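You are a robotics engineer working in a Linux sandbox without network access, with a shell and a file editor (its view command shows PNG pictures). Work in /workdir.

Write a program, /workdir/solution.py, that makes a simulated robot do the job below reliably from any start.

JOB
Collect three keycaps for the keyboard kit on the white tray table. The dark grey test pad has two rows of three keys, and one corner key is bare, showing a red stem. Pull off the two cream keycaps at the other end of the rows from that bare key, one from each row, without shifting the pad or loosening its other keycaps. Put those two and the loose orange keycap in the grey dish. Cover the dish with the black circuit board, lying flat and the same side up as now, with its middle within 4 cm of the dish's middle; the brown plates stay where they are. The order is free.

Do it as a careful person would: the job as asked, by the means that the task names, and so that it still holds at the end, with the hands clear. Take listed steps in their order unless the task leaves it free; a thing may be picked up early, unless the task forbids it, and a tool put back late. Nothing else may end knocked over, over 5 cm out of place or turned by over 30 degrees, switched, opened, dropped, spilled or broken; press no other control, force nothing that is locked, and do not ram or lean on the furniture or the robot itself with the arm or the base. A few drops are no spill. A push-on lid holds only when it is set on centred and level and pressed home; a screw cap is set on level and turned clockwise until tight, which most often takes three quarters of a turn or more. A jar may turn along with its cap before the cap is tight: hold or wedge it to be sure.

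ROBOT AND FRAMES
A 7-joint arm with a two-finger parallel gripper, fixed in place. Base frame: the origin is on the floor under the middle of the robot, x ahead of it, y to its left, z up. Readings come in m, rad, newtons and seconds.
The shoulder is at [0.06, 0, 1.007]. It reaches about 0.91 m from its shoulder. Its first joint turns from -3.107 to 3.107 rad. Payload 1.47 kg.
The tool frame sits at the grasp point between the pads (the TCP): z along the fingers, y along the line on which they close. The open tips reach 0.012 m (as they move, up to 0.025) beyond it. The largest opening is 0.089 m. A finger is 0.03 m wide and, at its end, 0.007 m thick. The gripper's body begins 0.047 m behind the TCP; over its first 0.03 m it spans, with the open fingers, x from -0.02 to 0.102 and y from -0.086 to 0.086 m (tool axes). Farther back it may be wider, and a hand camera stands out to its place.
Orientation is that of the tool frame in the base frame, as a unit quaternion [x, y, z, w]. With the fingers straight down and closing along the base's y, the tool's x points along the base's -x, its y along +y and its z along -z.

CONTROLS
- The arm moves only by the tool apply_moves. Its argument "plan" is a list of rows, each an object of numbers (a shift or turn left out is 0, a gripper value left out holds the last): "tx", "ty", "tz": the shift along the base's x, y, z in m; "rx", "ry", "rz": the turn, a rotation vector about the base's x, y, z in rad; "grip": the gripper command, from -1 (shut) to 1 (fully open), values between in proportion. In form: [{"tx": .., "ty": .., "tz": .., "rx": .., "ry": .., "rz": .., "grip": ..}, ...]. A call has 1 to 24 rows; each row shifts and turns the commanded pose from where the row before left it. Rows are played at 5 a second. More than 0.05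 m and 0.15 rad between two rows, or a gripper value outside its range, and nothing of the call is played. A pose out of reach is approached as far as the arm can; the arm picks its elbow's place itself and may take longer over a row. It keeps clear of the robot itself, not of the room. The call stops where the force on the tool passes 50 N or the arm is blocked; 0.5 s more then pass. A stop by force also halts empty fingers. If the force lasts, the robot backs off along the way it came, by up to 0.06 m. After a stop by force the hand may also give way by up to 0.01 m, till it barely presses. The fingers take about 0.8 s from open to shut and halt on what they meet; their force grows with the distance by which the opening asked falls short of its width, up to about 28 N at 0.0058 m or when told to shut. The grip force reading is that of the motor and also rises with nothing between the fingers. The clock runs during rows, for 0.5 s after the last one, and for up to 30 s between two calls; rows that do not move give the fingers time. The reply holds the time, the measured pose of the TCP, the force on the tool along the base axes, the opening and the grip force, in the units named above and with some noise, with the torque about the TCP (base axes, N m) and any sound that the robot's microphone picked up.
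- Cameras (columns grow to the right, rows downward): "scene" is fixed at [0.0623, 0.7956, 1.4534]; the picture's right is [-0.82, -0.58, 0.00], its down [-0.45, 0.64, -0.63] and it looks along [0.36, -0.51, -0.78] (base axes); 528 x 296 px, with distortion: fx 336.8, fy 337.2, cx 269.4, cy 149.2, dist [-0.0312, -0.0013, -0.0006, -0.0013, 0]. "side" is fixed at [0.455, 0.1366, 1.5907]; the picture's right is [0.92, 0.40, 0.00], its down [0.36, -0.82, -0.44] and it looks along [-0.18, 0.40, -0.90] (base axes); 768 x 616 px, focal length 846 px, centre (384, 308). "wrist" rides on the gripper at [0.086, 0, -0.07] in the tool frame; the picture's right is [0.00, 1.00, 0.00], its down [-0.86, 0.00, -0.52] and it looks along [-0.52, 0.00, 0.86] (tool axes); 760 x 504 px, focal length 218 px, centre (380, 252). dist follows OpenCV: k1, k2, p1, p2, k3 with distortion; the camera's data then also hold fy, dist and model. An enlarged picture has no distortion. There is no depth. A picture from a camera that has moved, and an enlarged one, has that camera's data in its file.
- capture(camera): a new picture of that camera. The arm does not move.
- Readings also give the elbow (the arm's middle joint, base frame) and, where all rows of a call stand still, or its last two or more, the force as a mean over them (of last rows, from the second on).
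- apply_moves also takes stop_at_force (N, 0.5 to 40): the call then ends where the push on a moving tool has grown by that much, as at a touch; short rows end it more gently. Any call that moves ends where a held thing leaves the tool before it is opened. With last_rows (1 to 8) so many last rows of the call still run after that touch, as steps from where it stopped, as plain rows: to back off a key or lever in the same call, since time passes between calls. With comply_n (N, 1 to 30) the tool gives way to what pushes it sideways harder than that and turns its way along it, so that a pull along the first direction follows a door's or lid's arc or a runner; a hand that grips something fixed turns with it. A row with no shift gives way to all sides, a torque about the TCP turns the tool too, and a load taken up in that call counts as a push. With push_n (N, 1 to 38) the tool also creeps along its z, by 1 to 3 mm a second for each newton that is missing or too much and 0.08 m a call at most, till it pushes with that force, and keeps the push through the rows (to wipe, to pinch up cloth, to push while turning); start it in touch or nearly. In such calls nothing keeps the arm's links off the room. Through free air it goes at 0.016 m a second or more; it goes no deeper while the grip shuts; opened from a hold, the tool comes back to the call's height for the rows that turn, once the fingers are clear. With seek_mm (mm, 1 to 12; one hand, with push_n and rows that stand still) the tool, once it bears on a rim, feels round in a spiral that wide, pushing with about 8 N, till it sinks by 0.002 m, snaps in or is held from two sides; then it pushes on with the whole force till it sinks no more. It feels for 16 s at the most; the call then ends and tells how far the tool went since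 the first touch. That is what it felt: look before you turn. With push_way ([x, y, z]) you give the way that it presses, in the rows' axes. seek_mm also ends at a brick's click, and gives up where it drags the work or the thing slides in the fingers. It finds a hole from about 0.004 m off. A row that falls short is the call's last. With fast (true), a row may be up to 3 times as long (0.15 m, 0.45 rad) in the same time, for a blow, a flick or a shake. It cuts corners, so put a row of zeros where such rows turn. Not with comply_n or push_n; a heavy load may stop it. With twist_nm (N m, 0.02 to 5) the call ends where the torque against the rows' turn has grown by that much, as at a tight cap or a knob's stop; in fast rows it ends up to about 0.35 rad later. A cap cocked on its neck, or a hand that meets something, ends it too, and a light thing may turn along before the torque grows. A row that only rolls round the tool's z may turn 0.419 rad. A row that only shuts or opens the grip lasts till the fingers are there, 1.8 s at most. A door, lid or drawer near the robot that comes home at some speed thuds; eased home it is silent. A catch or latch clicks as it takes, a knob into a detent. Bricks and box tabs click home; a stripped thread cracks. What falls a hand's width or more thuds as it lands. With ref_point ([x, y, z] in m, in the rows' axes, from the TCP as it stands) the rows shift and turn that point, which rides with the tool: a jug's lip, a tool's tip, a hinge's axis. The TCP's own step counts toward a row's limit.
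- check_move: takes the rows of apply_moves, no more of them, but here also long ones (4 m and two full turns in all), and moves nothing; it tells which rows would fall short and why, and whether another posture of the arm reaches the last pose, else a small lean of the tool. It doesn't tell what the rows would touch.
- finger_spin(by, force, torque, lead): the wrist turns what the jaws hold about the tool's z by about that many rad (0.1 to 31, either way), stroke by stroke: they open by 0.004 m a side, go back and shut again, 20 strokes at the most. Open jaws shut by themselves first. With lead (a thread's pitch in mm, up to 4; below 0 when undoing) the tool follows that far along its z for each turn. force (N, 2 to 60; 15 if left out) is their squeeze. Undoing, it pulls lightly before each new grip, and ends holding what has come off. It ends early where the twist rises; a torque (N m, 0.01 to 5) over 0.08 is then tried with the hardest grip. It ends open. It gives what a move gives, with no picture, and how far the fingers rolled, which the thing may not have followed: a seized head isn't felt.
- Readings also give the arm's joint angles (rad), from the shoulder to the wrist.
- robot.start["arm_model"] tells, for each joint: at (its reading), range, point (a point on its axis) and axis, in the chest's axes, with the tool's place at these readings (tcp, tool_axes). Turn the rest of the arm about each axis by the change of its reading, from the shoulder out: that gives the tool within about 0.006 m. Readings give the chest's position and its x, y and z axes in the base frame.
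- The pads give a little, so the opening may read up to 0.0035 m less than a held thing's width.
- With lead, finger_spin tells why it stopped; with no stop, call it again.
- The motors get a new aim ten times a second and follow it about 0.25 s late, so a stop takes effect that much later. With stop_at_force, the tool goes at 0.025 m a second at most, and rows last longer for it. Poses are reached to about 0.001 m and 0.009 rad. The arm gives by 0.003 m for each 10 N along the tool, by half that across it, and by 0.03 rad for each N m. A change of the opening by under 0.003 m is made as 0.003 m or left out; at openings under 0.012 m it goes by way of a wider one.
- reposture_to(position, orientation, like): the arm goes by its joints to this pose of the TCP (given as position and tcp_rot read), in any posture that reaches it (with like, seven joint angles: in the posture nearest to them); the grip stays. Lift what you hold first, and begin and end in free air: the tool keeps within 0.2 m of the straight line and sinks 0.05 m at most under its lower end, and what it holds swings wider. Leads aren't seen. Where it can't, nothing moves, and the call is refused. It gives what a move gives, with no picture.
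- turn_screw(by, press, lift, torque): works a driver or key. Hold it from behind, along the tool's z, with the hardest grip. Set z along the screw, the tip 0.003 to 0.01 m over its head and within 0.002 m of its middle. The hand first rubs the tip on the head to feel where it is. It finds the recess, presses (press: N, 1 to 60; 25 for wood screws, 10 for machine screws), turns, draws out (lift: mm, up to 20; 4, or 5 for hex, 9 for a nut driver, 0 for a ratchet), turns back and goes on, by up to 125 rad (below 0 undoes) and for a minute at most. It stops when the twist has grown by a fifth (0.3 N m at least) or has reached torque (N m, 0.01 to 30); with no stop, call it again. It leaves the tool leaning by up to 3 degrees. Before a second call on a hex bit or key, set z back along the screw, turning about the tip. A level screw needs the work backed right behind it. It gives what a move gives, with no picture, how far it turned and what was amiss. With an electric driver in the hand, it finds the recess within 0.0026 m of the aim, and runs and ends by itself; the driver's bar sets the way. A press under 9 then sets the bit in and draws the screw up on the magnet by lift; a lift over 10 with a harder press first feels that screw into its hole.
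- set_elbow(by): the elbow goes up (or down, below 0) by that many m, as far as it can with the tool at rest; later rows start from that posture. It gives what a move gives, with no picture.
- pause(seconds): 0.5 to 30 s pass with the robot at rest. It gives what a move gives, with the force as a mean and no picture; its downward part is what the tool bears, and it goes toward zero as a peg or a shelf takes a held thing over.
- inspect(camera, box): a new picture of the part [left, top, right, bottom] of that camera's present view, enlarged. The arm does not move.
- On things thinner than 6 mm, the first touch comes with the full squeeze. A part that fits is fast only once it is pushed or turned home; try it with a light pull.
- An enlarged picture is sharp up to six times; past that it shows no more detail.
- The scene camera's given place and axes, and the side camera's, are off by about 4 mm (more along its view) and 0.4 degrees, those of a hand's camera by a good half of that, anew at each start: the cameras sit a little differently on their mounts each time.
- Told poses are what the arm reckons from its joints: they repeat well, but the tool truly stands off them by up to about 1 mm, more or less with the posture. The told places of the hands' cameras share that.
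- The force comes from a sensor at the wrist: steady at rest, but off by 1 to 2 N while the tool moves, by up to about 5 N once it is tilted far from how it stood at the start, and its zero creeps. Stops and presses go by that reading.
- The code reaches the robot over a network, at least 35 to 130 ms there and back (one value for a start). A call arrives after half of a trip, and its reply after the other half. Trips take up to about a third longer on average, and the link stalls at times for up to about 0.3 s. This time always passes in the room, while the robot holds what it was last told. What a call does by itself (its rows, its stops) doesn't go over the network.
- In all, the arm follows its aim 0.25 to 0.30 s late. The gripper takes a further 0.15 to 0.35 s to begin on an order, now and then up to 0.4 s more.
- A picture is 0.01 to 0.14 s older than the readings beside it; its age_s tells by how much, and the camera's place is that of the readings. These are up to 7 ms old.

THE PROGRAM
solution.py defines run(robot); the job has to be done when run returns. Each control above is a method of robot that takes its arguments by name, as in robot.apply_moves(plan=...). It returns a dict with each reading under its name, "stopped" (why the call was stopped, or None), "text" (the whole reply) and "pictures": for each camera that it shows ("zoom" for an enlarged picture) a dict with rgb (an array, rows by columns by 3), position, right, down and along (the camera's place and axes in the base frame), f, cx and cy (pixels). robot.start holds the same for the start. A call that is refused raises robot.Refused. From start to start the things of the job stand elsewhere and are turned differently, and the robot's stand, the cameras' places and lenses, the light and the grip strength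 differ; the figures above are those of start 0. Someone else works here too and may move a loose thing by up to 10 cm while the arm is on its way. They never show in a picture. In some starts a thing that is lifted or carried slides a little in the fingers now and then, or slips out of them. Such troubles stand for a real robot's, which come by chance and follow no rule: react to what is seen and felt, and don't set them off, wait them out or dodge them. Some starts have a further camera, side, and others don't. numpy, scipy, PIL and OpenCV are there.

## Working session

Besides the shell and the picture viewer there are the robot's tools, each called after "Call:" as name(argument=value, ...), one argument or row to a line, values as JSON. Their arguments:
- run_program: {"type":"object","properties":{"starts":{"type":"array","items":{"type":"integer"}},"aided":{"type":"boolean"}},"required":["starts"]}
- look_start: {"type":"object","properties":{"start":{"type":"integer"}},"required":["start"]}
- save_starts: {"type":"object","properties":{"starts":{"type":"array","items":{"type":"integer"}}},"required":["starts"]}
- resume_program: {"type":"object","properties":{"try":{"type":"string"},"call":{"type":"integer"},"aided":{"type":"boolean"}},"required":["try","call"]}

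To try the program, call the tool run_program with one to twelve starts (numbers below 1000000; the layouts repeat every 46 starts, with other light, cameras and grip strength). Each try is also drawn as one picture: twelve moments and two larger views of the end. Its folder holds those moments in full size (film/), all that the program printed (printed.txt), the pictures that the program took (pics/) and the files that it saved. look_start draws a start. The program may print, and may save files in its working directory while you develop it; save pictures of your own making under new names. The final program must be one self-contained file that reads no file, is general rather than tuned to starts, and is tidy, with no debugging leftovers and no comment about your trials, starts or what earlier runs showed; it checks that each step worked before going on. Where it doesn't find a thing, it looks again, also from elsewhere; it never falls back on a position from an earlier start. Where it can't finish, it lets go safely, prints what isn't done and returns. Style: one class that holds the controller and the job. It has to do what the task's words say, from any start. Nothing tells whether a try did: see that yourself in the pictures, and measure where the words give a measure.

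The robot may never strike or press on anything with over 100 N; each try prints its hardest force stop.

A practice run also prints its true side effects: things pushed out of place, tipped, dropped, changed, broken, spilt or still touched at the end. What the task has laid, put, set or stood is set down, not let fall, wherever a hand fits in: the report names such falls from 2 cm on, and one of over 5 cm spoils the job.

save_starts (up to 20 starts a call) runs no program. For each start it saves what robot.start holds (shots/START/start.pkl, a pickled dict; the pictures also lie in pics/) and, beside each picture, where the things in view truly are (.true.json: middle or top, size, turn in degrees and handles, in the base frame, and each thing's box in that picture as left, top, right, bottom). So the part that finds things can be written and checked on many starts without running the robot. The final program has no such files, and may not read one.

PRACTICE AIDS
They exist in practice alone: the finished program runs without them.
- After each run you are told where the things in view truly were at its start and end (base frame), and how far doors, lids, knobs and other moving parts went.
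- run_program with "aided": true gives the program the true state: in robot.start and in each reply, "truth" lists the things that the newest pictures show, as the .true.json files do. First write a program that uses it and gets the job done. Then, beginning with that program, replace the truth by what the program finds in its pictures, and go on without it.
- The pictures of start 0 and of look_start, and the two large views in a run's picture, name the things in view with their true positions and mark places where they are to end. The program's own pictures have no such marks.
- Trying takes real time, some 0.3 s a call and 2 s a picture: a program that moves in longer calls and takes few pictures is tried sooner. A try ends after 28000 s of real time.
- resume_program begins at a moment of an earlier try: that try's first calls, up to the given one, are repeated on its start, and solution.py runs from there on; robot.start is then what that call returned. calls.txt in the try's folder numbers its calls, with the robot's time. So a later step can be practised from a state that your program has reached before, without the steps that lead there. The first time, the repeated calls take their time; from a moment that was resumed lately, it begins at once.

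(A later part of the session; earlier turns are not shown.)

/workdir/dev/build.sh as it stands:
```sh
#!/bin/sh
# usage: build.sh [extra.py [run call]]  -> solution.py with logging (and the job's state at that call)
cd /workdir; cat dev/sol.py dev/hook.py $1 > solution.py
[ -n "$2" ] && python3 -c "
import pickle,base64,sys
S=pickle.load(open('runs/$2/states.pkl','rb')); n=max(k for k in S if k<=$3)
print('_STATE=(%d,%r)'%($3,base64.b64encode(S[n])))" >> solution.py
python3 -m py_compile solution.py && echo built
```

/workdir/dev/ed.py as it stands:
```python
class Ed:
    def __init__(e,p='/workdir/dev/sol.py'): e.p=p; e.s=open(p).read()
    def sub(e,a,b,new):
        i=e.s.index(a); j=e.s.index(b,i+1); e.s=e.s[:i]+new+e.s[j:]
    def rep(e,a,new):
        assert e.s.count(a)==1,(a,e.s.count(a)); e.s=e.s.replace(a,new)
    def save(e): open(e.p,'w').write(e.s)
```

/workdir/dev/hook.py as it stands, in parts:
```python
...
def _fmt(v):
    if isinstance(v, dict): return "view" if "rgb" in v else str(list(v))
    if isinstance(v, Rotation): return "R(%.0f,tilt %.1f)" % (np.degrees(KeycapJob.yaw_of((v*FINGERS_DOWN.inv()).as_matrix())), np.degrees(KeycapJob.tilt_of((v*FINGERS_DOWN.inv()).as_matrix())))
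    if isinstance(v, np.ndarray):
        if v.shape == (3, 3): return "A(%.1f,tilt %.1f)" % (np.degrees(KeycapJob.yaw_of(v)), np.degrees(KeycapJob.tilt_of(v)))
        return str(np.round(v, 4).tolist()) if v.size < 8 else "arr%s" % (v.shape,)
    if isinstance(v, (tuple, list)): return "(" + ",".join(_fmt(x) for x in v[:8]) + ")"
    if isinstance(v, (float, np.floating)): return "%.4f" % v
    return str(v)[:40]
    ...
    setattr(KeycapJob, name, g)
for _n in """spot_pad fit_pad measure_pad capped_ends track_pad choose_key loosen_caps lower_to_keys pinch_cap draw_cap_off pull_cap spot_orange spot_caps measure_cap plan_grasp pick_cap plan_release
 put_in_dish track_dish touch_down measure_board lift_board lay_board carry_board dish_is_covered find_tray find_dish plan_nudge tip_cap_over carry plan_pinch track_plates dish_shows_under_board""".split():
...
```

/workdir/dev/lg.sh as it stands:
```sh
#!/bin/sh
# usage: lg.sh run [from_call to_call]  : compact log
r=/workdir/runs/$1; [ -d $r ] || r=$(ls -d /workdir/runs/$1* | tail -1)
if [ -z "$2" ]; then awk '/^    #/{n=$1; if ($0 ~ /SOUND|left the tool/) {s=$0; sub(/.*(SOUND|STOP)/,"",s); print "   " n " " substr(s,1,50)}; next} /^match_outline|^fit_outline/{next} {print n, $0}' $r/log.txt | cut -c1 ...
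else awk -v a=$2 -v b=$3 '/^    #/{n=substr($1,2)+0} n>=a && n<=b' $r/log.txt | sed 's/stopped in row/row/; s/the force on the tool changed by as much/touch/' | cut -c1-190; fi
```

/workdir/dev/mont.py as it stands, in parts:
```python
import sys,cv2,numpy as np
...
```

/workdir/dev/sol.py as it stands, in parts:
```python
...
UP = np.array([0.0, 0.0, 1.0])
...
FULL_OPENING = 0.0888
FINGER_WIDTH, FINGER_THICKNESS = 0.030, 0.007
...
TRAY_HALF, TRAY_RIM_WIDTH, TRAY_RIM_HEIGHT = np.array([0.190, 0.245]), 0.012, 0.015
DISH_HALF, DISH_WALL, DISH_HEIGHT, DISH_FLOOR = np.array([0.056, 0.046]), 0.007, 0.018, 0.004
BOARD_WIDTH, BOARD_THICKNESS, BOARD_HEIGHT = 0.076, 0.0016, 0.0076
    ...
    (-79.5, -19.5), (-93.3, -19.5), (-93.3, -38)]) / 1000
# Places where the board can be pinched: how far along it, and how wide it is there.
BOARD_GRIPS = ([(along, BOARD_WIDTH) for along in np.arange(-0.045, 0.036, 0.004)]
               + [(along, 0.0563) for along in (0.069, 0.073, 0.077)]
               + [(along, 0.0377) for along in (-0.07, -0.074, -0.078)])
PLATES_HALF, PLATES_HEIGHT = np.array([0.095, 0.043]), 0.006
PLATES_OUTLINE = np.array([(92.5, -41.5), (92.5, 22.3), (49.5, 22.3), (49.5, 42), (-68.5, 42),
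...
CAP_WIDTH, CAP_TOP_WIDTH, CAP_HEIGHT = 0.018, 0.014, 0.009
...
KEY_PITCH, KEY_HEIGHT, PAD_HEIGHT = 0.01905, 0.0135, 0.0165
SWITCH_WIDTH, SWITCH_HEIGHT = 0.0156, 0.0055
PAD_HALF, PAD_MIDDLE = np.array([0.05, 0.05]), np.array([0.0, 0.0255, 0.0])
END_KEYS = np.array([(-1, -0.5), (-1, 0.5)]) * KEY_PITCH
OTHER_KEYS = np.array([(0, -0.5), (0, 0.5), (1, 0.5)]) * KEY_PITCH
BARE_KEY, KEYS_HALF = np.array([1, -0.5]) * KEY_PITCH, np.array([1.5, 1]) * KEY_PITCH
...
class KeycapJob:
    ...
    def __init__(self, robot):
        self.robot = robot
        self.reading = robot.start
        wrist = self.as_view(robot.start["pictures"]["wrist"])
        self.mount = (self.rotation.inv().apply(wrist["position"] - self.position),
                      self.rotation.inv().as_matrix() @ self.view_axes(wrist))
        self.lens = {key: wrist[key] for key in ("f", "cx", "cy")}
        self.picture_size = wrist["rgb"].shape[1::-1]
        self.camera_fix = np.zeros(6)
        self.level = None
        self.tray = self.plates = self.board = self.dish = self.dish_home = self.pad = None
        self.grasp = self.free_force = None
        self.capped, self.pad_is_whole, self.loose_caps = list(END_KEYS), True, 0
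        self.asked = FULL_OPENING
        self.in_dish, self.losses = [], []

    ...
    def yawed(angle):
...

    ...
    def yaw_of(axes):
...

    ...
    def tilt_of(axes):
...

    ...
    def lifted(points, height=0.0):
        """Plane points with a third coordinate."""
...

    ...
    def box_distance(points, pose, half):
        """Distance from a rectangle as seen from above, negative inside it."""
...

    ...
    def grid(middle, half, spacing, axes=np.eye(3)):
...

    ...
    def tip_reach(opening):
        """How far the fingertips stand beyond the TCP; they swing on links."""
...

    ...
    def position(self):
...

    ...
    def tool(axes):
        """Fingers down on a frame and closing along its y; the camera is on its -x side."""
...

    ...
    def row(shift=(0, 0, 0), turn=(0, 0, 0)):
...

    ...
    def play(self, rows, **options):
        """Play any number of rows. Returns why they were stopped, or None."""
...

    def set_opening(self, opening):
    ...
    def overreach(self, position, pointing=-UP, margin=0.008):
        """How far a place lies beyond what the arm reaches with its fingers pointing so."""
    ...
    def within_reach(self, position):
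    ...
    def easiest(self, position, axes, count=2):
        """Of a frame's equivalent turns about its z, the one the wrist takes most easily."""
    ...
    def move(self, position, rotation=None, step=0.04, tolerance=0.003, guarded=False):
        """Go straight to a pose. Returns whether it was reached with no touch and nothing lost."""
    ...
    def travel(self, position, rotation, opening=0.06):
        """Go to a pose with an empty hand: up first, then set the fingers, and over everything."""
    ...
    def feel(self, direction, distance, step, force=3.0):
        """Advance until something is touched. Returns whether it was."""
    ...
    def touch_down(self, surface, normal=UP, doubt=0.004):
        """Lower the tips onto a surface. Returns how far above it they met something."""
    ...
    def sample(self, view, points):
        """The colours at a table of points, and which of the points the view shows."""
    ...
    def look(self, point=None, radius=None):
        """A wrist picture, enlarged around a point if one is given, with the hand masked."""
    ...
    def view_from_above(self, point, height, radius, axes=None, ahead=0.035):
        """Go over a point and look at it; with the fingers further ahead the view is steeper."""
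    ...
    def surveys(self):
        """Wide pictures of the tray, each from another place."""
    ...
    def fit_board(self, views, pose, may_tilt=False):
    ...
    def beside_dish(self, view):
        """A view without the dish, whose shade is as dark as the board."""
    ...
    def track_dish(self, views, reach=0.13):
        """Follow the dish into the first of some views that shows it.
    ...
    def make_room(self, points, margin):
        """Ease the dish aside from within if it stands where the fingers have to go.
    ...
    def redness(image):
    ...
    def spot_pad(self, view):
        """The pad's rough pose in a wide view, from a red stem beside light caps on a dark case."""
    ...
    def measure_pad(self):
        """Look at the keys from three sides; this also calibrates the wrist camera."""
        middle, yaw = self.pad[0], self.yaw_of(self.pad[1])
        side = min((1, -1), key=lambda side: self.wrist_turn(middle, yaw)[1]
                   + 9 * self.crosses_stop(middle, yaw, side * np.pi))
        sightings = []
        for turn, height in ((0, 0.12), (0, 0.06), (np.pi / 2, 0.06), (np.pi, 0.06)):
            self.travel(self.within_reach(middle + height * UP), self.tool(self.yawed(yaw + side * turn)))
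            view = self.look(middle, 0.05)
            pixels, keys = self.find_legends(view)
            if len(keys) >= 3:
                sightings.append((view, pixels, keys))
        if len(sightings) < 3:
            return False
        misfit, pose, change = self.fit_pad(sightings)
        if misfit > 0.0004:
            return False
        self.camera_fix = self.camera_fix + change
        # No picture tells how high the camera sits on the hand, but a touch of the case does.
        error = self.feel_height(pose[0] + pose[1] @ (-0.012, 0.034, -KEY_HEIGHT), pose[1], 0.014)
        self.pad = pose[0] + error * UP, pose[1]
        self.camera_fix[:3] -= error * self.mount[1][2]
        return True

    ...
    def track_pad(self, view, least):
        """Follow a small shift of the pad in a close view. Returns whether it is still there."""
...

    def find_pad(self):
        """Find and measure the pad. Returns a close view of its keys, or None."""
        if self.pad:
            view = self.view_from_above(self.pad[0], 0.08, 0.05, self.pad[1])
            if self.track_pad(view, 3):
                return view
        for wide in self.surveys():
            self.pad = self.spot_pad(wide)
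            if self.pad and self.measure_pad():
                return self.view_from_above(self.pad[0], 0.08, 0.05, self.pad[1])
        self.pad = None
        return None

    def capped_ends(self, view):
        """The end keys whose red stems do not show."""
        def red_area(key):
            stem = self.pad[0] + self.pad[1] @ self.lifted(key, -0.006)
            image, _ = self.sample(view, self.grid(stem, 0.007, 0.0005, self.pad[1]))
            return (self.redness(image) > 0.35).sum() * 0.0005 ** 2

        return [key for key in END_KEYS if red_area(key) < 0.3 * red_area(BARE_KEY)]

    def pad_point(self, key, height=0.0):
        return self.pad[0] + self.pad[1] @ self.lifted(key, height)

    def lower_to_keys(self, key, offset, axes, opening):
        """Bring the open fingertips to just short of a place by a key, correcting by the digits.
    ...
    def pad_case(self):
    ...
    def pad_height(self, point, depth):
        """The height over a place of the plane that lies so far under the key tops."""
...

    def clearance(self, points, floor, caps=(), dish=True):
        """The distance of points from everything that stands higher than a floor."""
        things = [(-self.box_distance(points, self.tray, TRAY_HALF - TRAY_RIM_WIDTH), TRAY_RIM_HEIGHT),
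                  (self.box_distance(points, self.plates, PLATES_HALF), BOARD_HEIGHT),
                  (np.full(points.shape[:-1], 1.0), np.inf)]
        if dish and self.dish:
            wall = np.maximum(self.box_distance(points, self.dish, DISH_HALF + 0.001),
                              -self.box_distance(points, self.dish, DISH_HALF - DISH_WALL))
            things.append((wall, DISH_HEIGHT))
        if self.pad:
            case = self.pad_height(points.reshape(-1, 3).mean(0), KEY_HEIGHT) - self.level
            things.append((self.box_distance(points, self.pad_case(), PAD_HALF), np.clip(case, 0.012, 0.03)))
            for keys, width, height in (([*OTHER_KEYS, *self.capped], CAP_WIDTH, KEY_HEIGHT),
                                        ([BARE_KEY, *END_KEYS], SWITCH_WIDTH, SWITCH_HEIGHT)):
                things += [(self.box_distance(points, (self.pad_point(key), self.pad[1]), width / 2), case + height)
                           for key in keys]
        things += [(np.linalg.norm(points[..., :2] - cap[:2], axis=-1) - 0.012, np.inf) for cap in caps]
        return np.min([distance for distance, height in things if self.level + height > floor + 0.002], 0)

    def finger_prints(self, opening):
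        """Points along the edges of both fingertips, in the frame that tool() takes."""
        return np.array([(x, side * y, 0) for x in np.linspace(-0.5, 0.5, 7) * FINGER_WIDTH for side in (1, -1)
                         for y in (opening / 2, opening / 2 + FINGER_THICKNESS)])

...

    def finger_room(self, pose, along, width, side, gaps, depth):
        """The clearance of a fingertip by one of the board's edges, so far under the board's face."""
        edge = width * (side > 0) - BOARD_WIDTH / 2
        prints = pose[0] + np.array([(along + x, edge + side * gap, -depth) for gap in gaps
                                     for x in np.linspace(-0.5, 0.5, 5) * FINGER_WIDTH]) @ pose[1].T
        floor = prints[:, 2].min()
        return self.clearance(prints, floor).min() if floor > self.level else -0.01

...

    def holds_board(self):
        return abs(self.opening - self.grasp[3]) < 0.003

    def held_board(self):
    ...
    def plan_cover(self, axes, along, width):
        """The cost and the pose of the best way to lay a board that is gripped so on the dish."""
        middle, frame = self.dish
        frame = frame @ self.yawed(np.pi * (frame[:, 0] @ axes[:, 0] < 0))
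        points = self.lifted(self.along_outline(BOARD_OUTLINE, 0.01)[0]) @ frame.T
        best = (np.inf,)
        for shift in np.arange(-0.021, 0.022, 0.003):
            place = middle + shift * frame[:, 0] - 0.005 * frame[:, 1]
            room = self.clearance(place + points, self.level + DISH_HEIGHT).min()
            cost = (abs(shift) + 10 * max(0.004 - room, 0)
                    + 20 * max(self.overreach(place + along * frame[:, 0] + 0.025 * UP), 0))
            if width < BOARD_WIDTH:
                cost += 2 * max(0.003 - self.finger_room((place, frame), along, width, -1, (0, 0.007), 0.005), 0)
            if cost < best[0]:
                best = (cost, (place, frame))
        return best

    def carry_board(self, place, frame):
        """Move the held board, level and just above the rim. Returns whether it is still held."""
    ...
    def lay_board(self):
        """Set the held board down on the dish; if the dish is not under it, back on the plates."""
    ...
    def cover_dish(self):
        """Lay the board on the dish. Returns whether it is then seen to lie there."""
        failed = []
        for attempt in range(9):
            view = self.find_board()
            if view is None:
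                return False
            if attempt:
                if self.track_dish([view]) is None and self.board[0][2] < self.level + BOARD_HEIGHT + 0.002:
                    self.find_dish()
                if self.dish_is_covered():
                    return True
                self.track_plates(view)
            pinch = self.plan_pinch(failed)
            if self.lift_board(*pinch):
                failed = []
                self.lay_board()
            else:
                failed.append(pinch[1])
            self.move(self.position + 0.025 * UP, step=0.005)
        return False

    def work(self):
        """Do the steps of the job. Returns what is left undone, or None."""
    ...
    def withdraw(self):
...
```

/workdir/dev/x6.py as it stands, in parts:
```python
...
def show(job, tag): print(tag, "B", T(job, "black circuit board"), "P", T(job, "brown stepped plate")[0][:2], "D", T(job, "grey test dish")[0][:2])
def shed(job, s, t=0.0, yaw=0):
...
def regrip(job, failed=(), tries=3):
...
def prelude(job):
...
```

View /tmp/m.png

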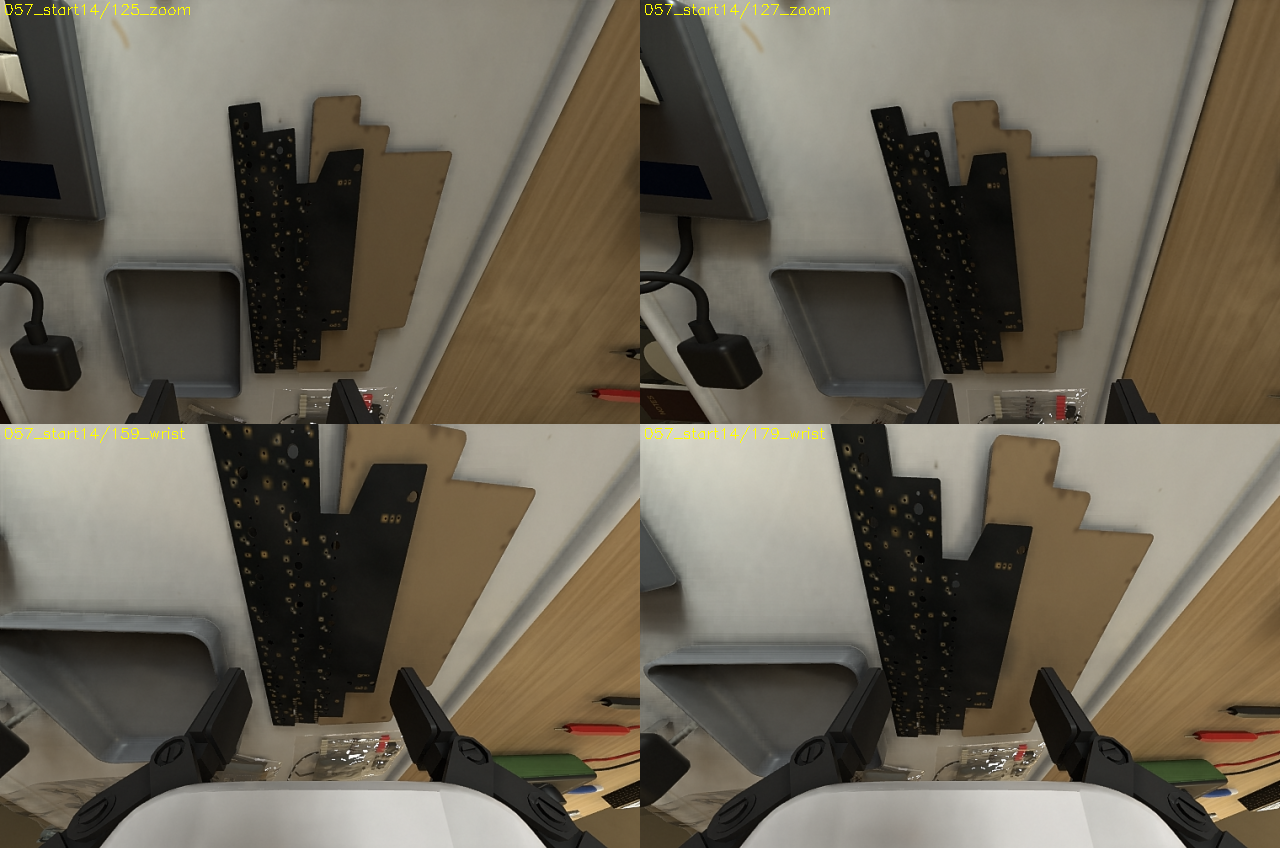

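```bash
cd /workdir/dev; python3 - <<'E'
from ed import Ed
e=Ed()
e.sub('# Places where the board can be pinched','PLATES_HALF, PLATES_HEIGHT','''# Places where the board can be pinched: how far along it, and how wide it is there.
BOARD_GRIPS = ([(along, BOARD_WIDTH) for along in np.arange(-0.045, 0.036, 0.004)]
               + [(0.069, 0.0563), (0.073, 0.0563), (0.077, 0.0563), (-0.07, 0.0377), (-0.076, 0.0377), (-0.097, 0.0185)])
''')
e.sub('    def clearance(self','    def finger_prints','''    def obstacles(self, points, dish=True):
        """For each thing on the tray, the distance of some points from it and its height."""
        things = [(-self.box_distance(points, self.tray, TRAY_HALF - TRAY_RIM_WIDTH), TRAY_RIM_HEIGHT),
                  (self.box_distance(points, self.plates, PLATES_HALF), PLATES_HEIGHT)]
        if dish and self.dish:
            wall = np.maximum(self.box_distance(points, self.dish, DISH_HALF + 0.001),
                              -self.box_distance(points, self.dish, DISH_HALF - DISH_WALL))
            things.append((wall, DISH_HEIGHT))
        if self.pad:
            case = np.clip(self.pad_height(points.reshape(-1, 3).mean(0), KEY_HEIGHT) - self.level, 0.012, 0.03)
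            things.append((self.box_distance(points, self.pad_case(), PAD_HALF), case))
            for keys, width, height in (([*OTHER_KEYS, *self.capped], CAP_WIDTH, KEY_HEIGHT),
                                        ([BARE_KEY, *END_KEYS], SWITCH_WIDTH, SWITCH_HEIGHT)):
                things += [(self.box_distance(points, (self.pad_point(key), self.pad[1]), width / 2), case + height)
                           for key in keys]
        return things

    def clearance(self, points, floor, caps=(), dish=True):
        """The distance of points from some caps and from everything that stands higher than a floor."""
        return np.min([np.full(points.shape[:-1], 1.0)]
                      + [np.linalg.norm(points[..., :2] - cap[:2], axis=-1) - 0.012 for cap in caps]
                      + [distance for distance, height in self.obstacles(points, dish)
                         if self.level + height > floor + 0.002], 0)

    def ground(self, points, dish):
        """The height of the highest thing under some points; the dish counts as full of caps."""
        things = self.obstacles(points, dish)
        things.append((self.box_distance(points, self.dish, DISH_HALF), dish * (DISH_FLOOR + CAP_HEIGHT)))
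        return self.level + max((height for distance, height in things if distance.min() < 0.002), default=0)

''')
e.sub('    def finger_room','    def holds_board','''    def resting_board(self):
        """The board's pose; if it is nearly level, exactly as it would rest on what is under it."""
        middle, axes = self.board
        heights = self.level + BOARD_THICKNESS + np.array([0, PLATES_HEIGHT, DISH_HEIGHT])
        height = heights[np.argmin(np.abs(heights - middle[2]))]
        if self.tilt_of(axes) < np.radians(2) and abs(height - middle[2]) < 0.002:
            return self.lifted(middle, height), self.yawed(self.yaw_of(axes))
        return middle, axes

    def board_lies_low(self):
        return self.board[0][2] < self.level + BOARD_HEIGHT + 0.002

    @staticmethod
    def finger_gaps(width):
        """How far the open fingers stand off the board's straight edge and its stepped edge."""
        return np.array([0.0034, 0.0094] if width == BOARD_WIDTH else [0.0046, 0.0034])

    def pinch_prints(self, pose, along, width, gaps):
        """Points under the finger at the board's straight edge, and under the one at its stepped edge."""
        middle, axes = pose
        return [middle + np.array([(along + x, edge + side * y, 0) for x in np.linspace(-0.5, 0.5, 5) * FINGER_WIDTH
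                                   for y in (gap, gap + FINGER_THICKNESS)]) @ axes.T
                for side, edge, gap in zip((-1, 1), np.array([0, width]) - BOARD_WIDTH / 2, gaps)]

    def plan_pinch(self, failed):
        """Where to pinch the board, how the hand leans against it, and how deep the fingers can go.

        A finger that only stands beside the board holds the straight edge and the lower steps, but
        it rides over the blunt edge of the highest step.
        """
        middle, axes = pose = self.resting_board()
        sides, low, best = np.array([-1, 1]), self.board_lies_low(), (np.inf,)
        for along, width in BOARD_GRIPS:
            spot = middle + axes @ (along, (width - BOARD_WIDTH) / 2, 0)
            prints = self.pinch_prints(pose, along, width, self.finger_gaps(width))
            grounds = np.array([self.ground(points, dish=not low) for points in prints])
            effort = (abs(along - 0.003) + self.plan_cover(axes, along, width)[0]
                      + 20 * max(self.overreach(spot + 0.04 * UP), 0) + 0.04 * failed.count(width)
                      + 0.1 * (low and self.box_distance(np.vstack(prints), self.dish, DISH_HALF).min() < 0.004))
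            for lean in np.radians(np.arange(-12, 13, 2)):
                frame = Rotation.from_rotvec(lean * axes[:, 0]).as_matrix() @ axes
                lowest = spot[2] + sides * width / 2 * frame[2, 1] + np.minimum(sides * frame[2, 1], 0) * FINGER_THICKNESS
                depth = (lowest - grounds).min()
                holds = np.minimum(depth - sides * width / 2 * np.sin(lean), 0.004)
                needed = [0.0015, 0.004 if width == BOARD_WIDTH else 0.0015]
                cost = effort + 0.1 * abs(lean) + 200 * np.maximum(needed - holds, 0).sum() - 20 * holds.max() - 5 * holds.min()
                if cost < best[0]:
                    best = (cost, along, width, lean, depth)
        return best[1:]

    def lift_board(self, along, width, lean, room):
        """Pinch the board by its long edges and lift it. Returns whether it is held."""
        middle, axes = pose = self.resting_board()
        gaps, low = self.finger_gaps(width), self.board_lies_low()
        if low and self.make_room(np.vstack(self.pinch_prints(pose, along, width, gaps)), 0.004):
            return False
        spot, opening = middle + axes @ (along, (width - BOARD_WIDTH) / 2, 0), width + gaps.sum()
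        rotation = self.tool(self.easiest(spot, axes))
        if not self.travel(spot + (0.025 + self.tip_reach(0.06)) * axes[:, 2], rotation):
            return False
        view = self.look()
        agreement, seen = self.fit_board([self.beside_dish(view)], pose)
        if agreement < 0.5 or np.linalg.norm((seen[0] - middle)[:2]) > 0.004:
            return False
        self.track_dish([view])
        if low and width == BOARD_WIDTH and self.tilt_of(axes) < 0.01:
            # The ledge beside the board is too narrow to feel for, so its height is taken from the board.
            self.move(spot + (0.008 + self.tip_reach(0.06)) * UP, rotation, step=0.01)
            error = self.touch_down(spot)
            self.play([self.row(0.004 * UP)])
            if abs(error) > 0.0045:
                return False
            middle, spot = middle + error * UP, spot + error * UP
        rotation = Rotation.from_rotvec(lean * axes[:, 0]) * rotation
        normal = -rotation.apply(UP)
        # The fingertips sink as they shut, and one that meets the ground is meant to bear on it.
        depth = min(room + 0.0036, 0.0052 + width / 2 * abs(lean)) - self.tip_reach(width) + self.tip_reach(opening)
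        tips = spot + (gaps[1] - gaps[0]) / 2 * axes[:, 1] - depth * normal
        self.set_opening(opening)
        self.move(tips + (depth + 0.004 + width / 2 * abs(lean) + self.tip_reach(opening)) * normal,
                  rotation, 0.003, 0.0006, guarded=True)
        if (self.feel(-normal, (self.tips - tips) @ normal, 0.0008)
                and (spot - self.tips) @ normal < min(room, depth) - 0.002):
            return False
        self.set_opening(width - 0.008)
        middle = middle + ((self.tips - spot) @ axes[:, 1]) * axes[:, 1]
        self.grasp = (self.rotation.inv().apply(middle - self.position), self.rotation.inv().as_matrix() @ axes,
                      along, width)
        if self.holds_board():
            rise = max(self.level + DISH_HEIGHT + 0.008 - self.tips[2], 0.006)
            self.play([self.row(rise * part * UP) for part in (0.15, 0.25, 0.3, 0.3)])
        elif self.holding:
            self.set_opening(opening)
        return self.holds_board()

''')
e.rep('''                cost += 2 * max(0.003 - self.finger_room((place, frame), along, width, -1, (0, 0.007), 0.005), 0)
''','''                prints = np.vstack(self.pinch_prints((place, frame), along, width, (0, 0)))
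                cost += 2 * max(0.003 - self.clearance(prints, self.level + DISH_HEIGHT - 0.006).min(), 0)
''')
e.rep("is None and self.board[0][2] < self.level + BOARD_HEIGHT + 0.002:","is None and self.board_lies_low():")
e.save()
E
cat x7.py > x6.py; cat >> x6.py <<'E'
def _main(job):
    prelude(job)
    for s in (0.004, 0.042, 0.055, 0.07, 0.085):
        shed(job, s, t=0.3 * s)
        if not regrip(job): return
    job.move(job.position, job.rotation)
    shed(job, -0.1)
    regrip(job); job.lay_board(); job.move(job.position + 0.025 * UP); job.look(); show(job, "end")
E
cd ..; sh dev/build.sh dev/x6.py
```

```text
built
```

Call:
run_program(
  starts=[34],
  aided=true,
)

```text
start 34: the program ran to its end; ended at 315 s after 231 calls; force stops 0; side effects: none; picture: runs/058_start34/film.png
truly, at the start (base frame, m): keycap four middle [0.5, 0.392, 0.765], turned -10.0 degrees; test dish top [0.428, 0.564, 0.744], turned -90.0 degrees; keycap one middle [0.504, 0.411, 0.765], turned -10.0 degrees; orange keycap middle [0.352, 0.397, 0.744], turned -89.0 degrees; black circuit board middle [0.286, 0.518, 0.747], turned -90.0 degrees; grey test dish middle [0.428, 0.564, 0.749], turned -90.0 degrees; six-key test pad middle [0.525, 0.423, 0.751], turned -10.0 degrees; brown stepped plate middle [0.286, 0.516, 0.744], turned -90.0 degrees; brown stepped plate middle [0.286, 0.516, 0.741], turned -90.0 degrees; kitchen scale middle [0.02, 0.38, 0.749], turned -90.0 degrees; keycap five middle [0.519, 0.388, 0.765], turned -10.0 degrees; keycap two middle [0.522, 0.407, 0.765], turned -10.0 degrees; test key six middle [0.538, 0.385, 0.762], slid to -0.0 (shut 0.0, open 0.004); keycap three middle [0.541, 0.404, 0.765], turned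 -10.0 degrees; kitchen scale tare button middle [-0.066, 0.325, 0.759], slid to -0.0 (shut 0.0, open 0.002); six-key test pad cord middle [0.517, 0.513, 0.759]
truly, at the end (base frame, m): keycap four middle [0.5, 0.392, 0.765], turned -10.0 degrees; test dish top [0.429, 0.564, 0.744], turned -89.0 degrees; keycap one middle [0.504, 0.411, 0.765], turned -10.0 degrees; orange keycap middle [0.352, 0.397, 0.744], turned -89.0 degrees; black circuit board middle [0.189, 0.516, 0.745], turned -92.0 degrees; grey test dish middle [0.429, 0.564, 0.749], turned -89.0 degrees; six-key test pad middle [0.525, 0.423, 0.751], turned -10.0 degrees; brown stepped plate middle [0.293, 0.519, 0.744], turned -91.0 degrees; brown stepped plate middle [0.293, 0.519, 0.741], turned -91.0 degrees; kitchen scale middle [0.02, 0.38, 0.749], turned -90.0 degrees; audio jack middle [0.243, 0.657, 0.743], turned -97.0 degrees; narrow red and cream diode strip middle [0.284, 0.655, 0.742], turned -177.0 degrees; reset switch middle [0.235, 0.665, 0.743], turned -114.0 degrees; 12-way socket strip middle [0.235, 0.687, 0.742], turned -89.0 degrees; black probe middle [0.007, 0.576, 0.745], turned 0.0 degrees; wide clear parts bag middle [0.286, 0.683, 0.743]
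truly, parts that move: test key six slides from 0 (shut) to 4 (open) mm: -0 at the start, -0 to -0 on the way, -0 at the end; kitchen scale tare button slides from 0 (shut) to 2 (open) mm: -0 at the start, -0 to -0 on the way, -0 at the end
  (0.0030,0.0760,-0.0349,0.0029) True B ([0.283, 0.517, 0.764], -90.0, 0) P [0.29, 0.518] D [0.428, 0.564]
held at call 60
shed 4 B ([0.291, 0.521, 0.747], -90.0, 0) P [0.29, 0.518] D [0.428, 0.564]
  (0.0030,0.0760,-0.0349,0.0029) True B ([0.288, 0.521, 0.765], -90.0, 1) P [0.294, 0.519] D [0.428, 0.564]
shed 42 B ([0.335, 0.541, 0.747], -90.0, 9) P [0.294, 0.519] D [0.428, 0.564]
  (-0.0970,0.0185,-0.1745,0.0022) False B ([0.343, 0.542, 0.746], -91.0, 7) P [0.294, 0.519] D [0.428, 0.564]
  (-0.0970,0.0185,-0.1396,0.0030) True B ([0.344, 0.541, 0.77], -92.0, 7) P [0.294, 0.519] D [0.428, 0.564]
shed 55 B ([0.349, 0.538, 0.753], -90.0, 9) P [0.294, 0.519] D [0.428, 0.564]
  (-0.0700,0.0377,0.0000,0.0132) True B ([0.349, 0.54, 0.767], -90.0, 10) P [0.294, 0.519] D [0.428, 0.564]
shed 70 B ([0.364, 0.544, 0.755], -91.0, 12) P [0.294, 0.519] D [0.428, 0.564]
  (-0.0700,0.0377,0.0000,0.0144) True B ([0.365, 0.545, 0.767], -91.0, 13) P [0.294, 0.519] D [0.428, 0.564]
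shed 85 B ([0.371, 0.55, 0.755], -90.0, 21) P [0.294, 0.519] D [0.428, 0.564]
  (-0.0700,0.0377,0.0000,0.0157) True B ([0.372, 0.549, 0.76], -90.0, 21) P [0.294, 0.519] D [0.428, 0.564]
shed -100 B ([0.193, 0.515, 0.746], -90.0, 7) P [0.294, 0.519] D [0.428, 0.564]
  (-0.0970,0.0185,0.2094,-0.0037) False B ([0.191, 0.516, 0.746], -91.0, 7) P [0.294, 0.519] D [0.428, 0.564]
  (-0.0970,0.0185,0.2094,-0.0043) False B ([0.191, 0.516, 0.746], -91.0, 7) P [0.294, 0.519] D [0.428, 0.564]
  (-0.0970,0.0185,0.2094,-0.0045) False B ([0.189, 0.516, 0.745], -92.0, 7) P [0.294, 0.519] D [0.428, 0.564]
end B ([0.189, 0.516, 0.745], -92.0, 7) P [0.294, 0.519] D [0.428, 0.564]
pad+ lift+ lift+ lift- lift+ lift+ lift+ lift+ lift- lift- lift- lay
t=315 calls=231 level=0.7401
```

```bash
cd /workdir/dev; cat x7.py > x6.py; cat >> x6.py <<'E'
def _main(job):
    shed(job, -0.03, t=-0.0); regrip(job)
    m, a = job.plates
    job.carry_board(m + 0.0 * a[:, 1], a)
    job.carry_board(m - 0.095 * a[:, 1] - 0.11 * a[:, 0], a)
    job.feel(-UP, 0.03, 0.002); job.board = job.held_board(); job.set_opening(0.085); job.move(job.position + 0.03 * UP); show(job, "flat")
    regrip(job, tries=4); job.lay_board(); job.move(job.position + 0.025 * UP); job.look(); show(job, "end")
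E
cd ..; sh dev/build.sh dev/x6.py 058_start34 60; python3 dev/mont.py /tmp/m.png 1 700 runs/058_start34/film/00_0s.png
```

```text
built
```

View /tmp/m.png

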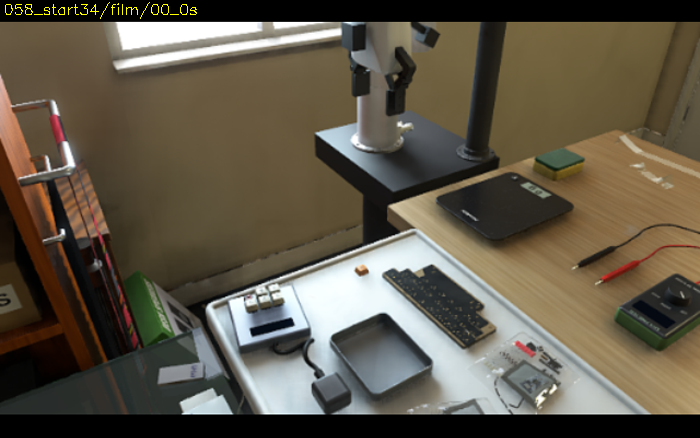

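```bash
cd /workdir/dev; cat x7.py > x6.py; cat >> x6.py <<'E'
def _main(job):
    m, a = job.plates
    print(job.tray[0])
    job.carry_board(np.array([0.412, 0.411, 0.76]), a)
    job.feel(-UP, 0.03, 0.002); job.board = job.held_board(); job.set_opening(0.085); job.move(job.position + 0.03 * UP); show(job, "flat")
    regrip(job, tries=4); job.lay_board(); job.move(job.position + 0.025 * UP); job.look(); show(job, "end")
E
cd ..; sh dev/build.sh dev/x6.py 058_start34 60
```

```text
built
```

Call:
resume_program(
  try="058_start34",
  call=60,
  aided=true,
)

```text
start 34: the program ran to its end; ended at 132 s after 28 calls; force stops 0; side effects: none; picture: runs/059_start34/film.png
truly, at the start (base frame, m): keycap four middle [0.5, 0.392, 0.765], turned -10.0 degrees; test dish top [0.428, 0.564, 0.744], turned -90.0 degrees; keycap one middle [0.504, 0.411, 0.765], turned -10.0 degrees; orange keycap middle [0.352, 0.397, 0.744], turned -89.0 degrees; black circuit board middle [0.286, 0.518, 0.747], turned -90.0 degrees; grey test dish middle [0.428, 0.564, 0.749], turned -90.0 degrees; six-key test pad middle [0.525, 0.423, 0.751], turned -10.0 degrees; brown stepped plate middle [0.286, 0.516, 0.744], turned -90.0 degrees; brown stepped plate middle [0.286, 0.516, 0.741], turned -90.0 degrees; kitchen scale middle [0.02, 0.38, 0.749], turned -90.0 degrees; keycap five middle [0.519, 0.388, 0.765], turned -10.0 degrees; keycap two middle [0.522, 0.407, 0.765], turned -10.0 degrees; test key six middle [0.538, 0.385, 0.762], slid to -0.0 (shut 0.0, open 0.004); keycap three middle [0.541, 0.404, 0.765], turned -10.0 degrees; kitchen scale tare button middle [-0.066, 0.325, 0.759], slid to -0.0 (shut 0.0, open 0.002); six-key test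 pad cord middle [0.517, 0.513, 0.759]
truly, at the end (base frame, m): keycap four middle [0.5, 0.392, 0.765], turned -10.0 degrees; test dish top [0.428, 0.564, 0.744], turned -90.0 degrees; keycap one middle [0.504, 0.411, 0.765], turned -10.0 degrees; orange keycap middle [0.352, 0.397, 0.744], turned -89.0 degrees; black circuit board middle [0.433, 0.565, 0.759], turned -92.0 degrees; grey test dish middle [0.428, 0.564, 0.749], turned -90.0 degrees; six-key test pad middle [0.525, 0.423, 0.751], turned -10.0 degrees; six-key test pad plug middle [0.52, 0.6, 0.761], turned 0.0 degrees; six-key test pad cord middle [0.517, 0.513, 0.759]; wide pink and cream diode strip middle [0.419, 0.699, 0.742], turned -124.0 degrees; labelled clear parts bag middle [0.412, 0.705, 0.743]; marked grey pouch middle [0.395, 0.706, 0.745], turned -103.0 degrees; brown stepped plate middle [0.29, 0.518, 0.744], turned -90.0 degrees; brown stepped plate middle [0.29, 0.518, 0.741], turned -90.0 degrees; rubber feet strip middle [0.371, 0.714, 0.741], turned -99.0 degrees; curved light strip middle [0.33, 0.7, 0.741], turned -99.0 degrees
truly, parts that move: test key six slides from 0 (shut) to 4 (open) mm: -0 at the start, -0 to -0 on the way, -0 at the end; kitchen scale tare button slides from 0 (shut) to 2 (open) mm: -0 at the start, -0 to -0 on the way, -0 at the end
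[0.40196068 0.59366302 0.75509071]
flat B ([0.414, 0.414, 0.752], -89.0, 4) P [0.29, 0.518] D [0.428, 0.564]
  (0.0030,0.0760,0.0000,0.0126) True B ([0.411, 0.414, 0.771], -89.0, 4) P [0.29, 0.518] D [0.428, 0.564]
end B ([0.433, 0.565, 0.759], -92.0, 0) P [0.29, 0.518] D [0.428, 0.564]
lift+ lay
t=132 calls=88 level=0.7401
```

```bash
cd /workdir/dev; python3 - <<'E'
from ed import Ed
e=Ed()
e.sub('    def withdraw(self','def run(robot)','''    def withdraw(self):
        """Set down whatever is still held, and take the hand clear."""
        if self.level is None:
            return
        if self.holding:
            self.feel(-UP, self.tips[2] - self.level, 0.0015)
            self.set_opening(min(self.opening + 0.007, FULL_OPENING))
        self.move(self.within_reach(self.lifted(self.position, max(self.level + 0.2, self.position[2]))))

    def run(self):
        try:
            undone = self.work()
        except self.robot.Refused as refusal:
            undone = f"the robot refused a call ({refusal})"
        finally:
            self.withdraw()
        print(f"Not done: {undone}." if undone else "Done.")


''')
e.save()
E
cp sol.py sol_v7.py; cd ..; sh dev/lg.sh 052_start28 | head -32 | cut -c1-150; sh dev/build.sh
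```

```text
       TRUTH keycap four ([0.568, 0.459, 0.765], 89.0, 0)
       TRUTH keycap one ([0.549, 0.459, 0.765], 89.0, 0)
       TRUTH orange keycap ([0.457, 0.396, 0.744], 102.0, 0)
       TRUTH black circuit board ([0.286, 0.518, 0.747], -90.0, 0)
       TRUTH grey test dish ([0.404, 0.5, 0.749], -90.0, 0)
       TRUTH six-key test pad ([0.533, 0.478, 0.751], 89.0, 0)
       TRUTH brown stepped plate ([0.286, 0.516, 0.744], -90.0, 0)
       TRUTH keycap two ([0.549, 0.478, 0.765], 89.0, 0)
#3 find_tray -> True
#5       TRUTH keycap five ([0.568, 0.478, 0.765], 89.0, 0)
#6 spot_pad -> ([0.5526, 0.4709, 0.7743],A(87.0,tilt 0.0))
#15 measure_pad -> False
#17 spot_pad -> ([0.5528, 0.4722, 0.7743],A(93.0,tilt 0.0))
#26 measure_pad -> False
#28 spot_pad -> None
#30 spot_pad -> ([0.5588, 0.4731, 0.7743],A(90.0,tilt 0.0))
#38 fit_pad -> (0.0001,([0.5598, 0.4782, 0.7744],A(89.6,tilt 0.3)),[0.0031, 0.0015, 0.0017, -0.0017, -0.0008, -0.0011])
#43 touch_down -> -0.0039
#45 measure_pad -> True
#52 measure_board -> (view,([0.2868, 0.5179, 0.7482],A(92.1,tilt 0.4)))
#57 touch_down -> 0.0002
#65 track_dish -> 0.0017
#65 spot_caps -> ()
#65 find_dish -> True
#68 track_pad -> True
#68 capped_ends -> ([-0.019, -0.0095],[-0.019, 0.0095])
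#71 track_pad -> True
#74 lower_to_keys -> [0.5599, 0.4512, 0.757]
#76 touch_down -> 0.0002
   #77  pop, pop
#78       TRUTH keycap four ([0.569, 0.459, 0.765], 89.0, 2)
#78       TRUTH keycap one ([0.55, 0.459, 0.765], 90.0, 2)
built
```

```bash
cd /workdir/dev; python3 - <<'E'
from ed import Ed
e=Ed()
e.rep('''        middle, yaw = self.pad[0], self.yaw_of(self.pad[1])
        side = min(''','''        self.pad = self.spot_pad(self.view_from_above(self.pad[0], 0.12, 0.1, self.pad[1])) or self.pad
        middle, yaw = self.pad[0], self.yaw_of(self.pad[1])
        side = min(''')
e.sub('    def find_pad(self','    def pad_point','''    def find_pad(self):
        """Find and measure the pad. Returns a close view of its keys, or None."""
        known = self.pad
        if known:
            view = self.view_from_above(known[0], 0.08, 0.05, known[1])
            if self.track_pad(view, 3):
                return view
        for wide in self.surveys():
            self.pad = self.spot_pad(wide)
            if self.pad and self.measure_pad():
                view = self.view_from_above(self.pad[0], 0.08, 0.05, self.pad[1])
                self.stem_area = self.red_area(view, BARE_KEY)
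                if self.stem_area > 5e-6:
                    return view
        self.pad = known
        return None

    def red_area(self, view, key):
        image, _ = self.sample(view, self.grid(self.pad_point(key, -0.006), 0.007, 0.0005, self.pad[1]))
        return (self.redness(image) > 0.35).sum() * 0.0005 ** 2

    def capped_ends(self, view):
        """The end keys whose red stems do not show."""
        return [key for key in END_KEYS if self.red_area(view, key) < 0.3 * self.stem_area]

''')
e.rep("self.grasp = self.free_force = None","self.grasp = self.free_force = self.stem_area = None")
e.save()
s=open('hook.py').read().replace('spot_pad fit_pad','spot_pad red_area fit_pad').replace('''return "%.4f" % v''','''return "%.4f" % v if abs(v) > 2e-4 or v == 0 else "%.0fe-6" % (v * 1e6)''')
open('hook.py','w').write(s)
E
cd ..; sh dev/build.sh
```

```text
built
```

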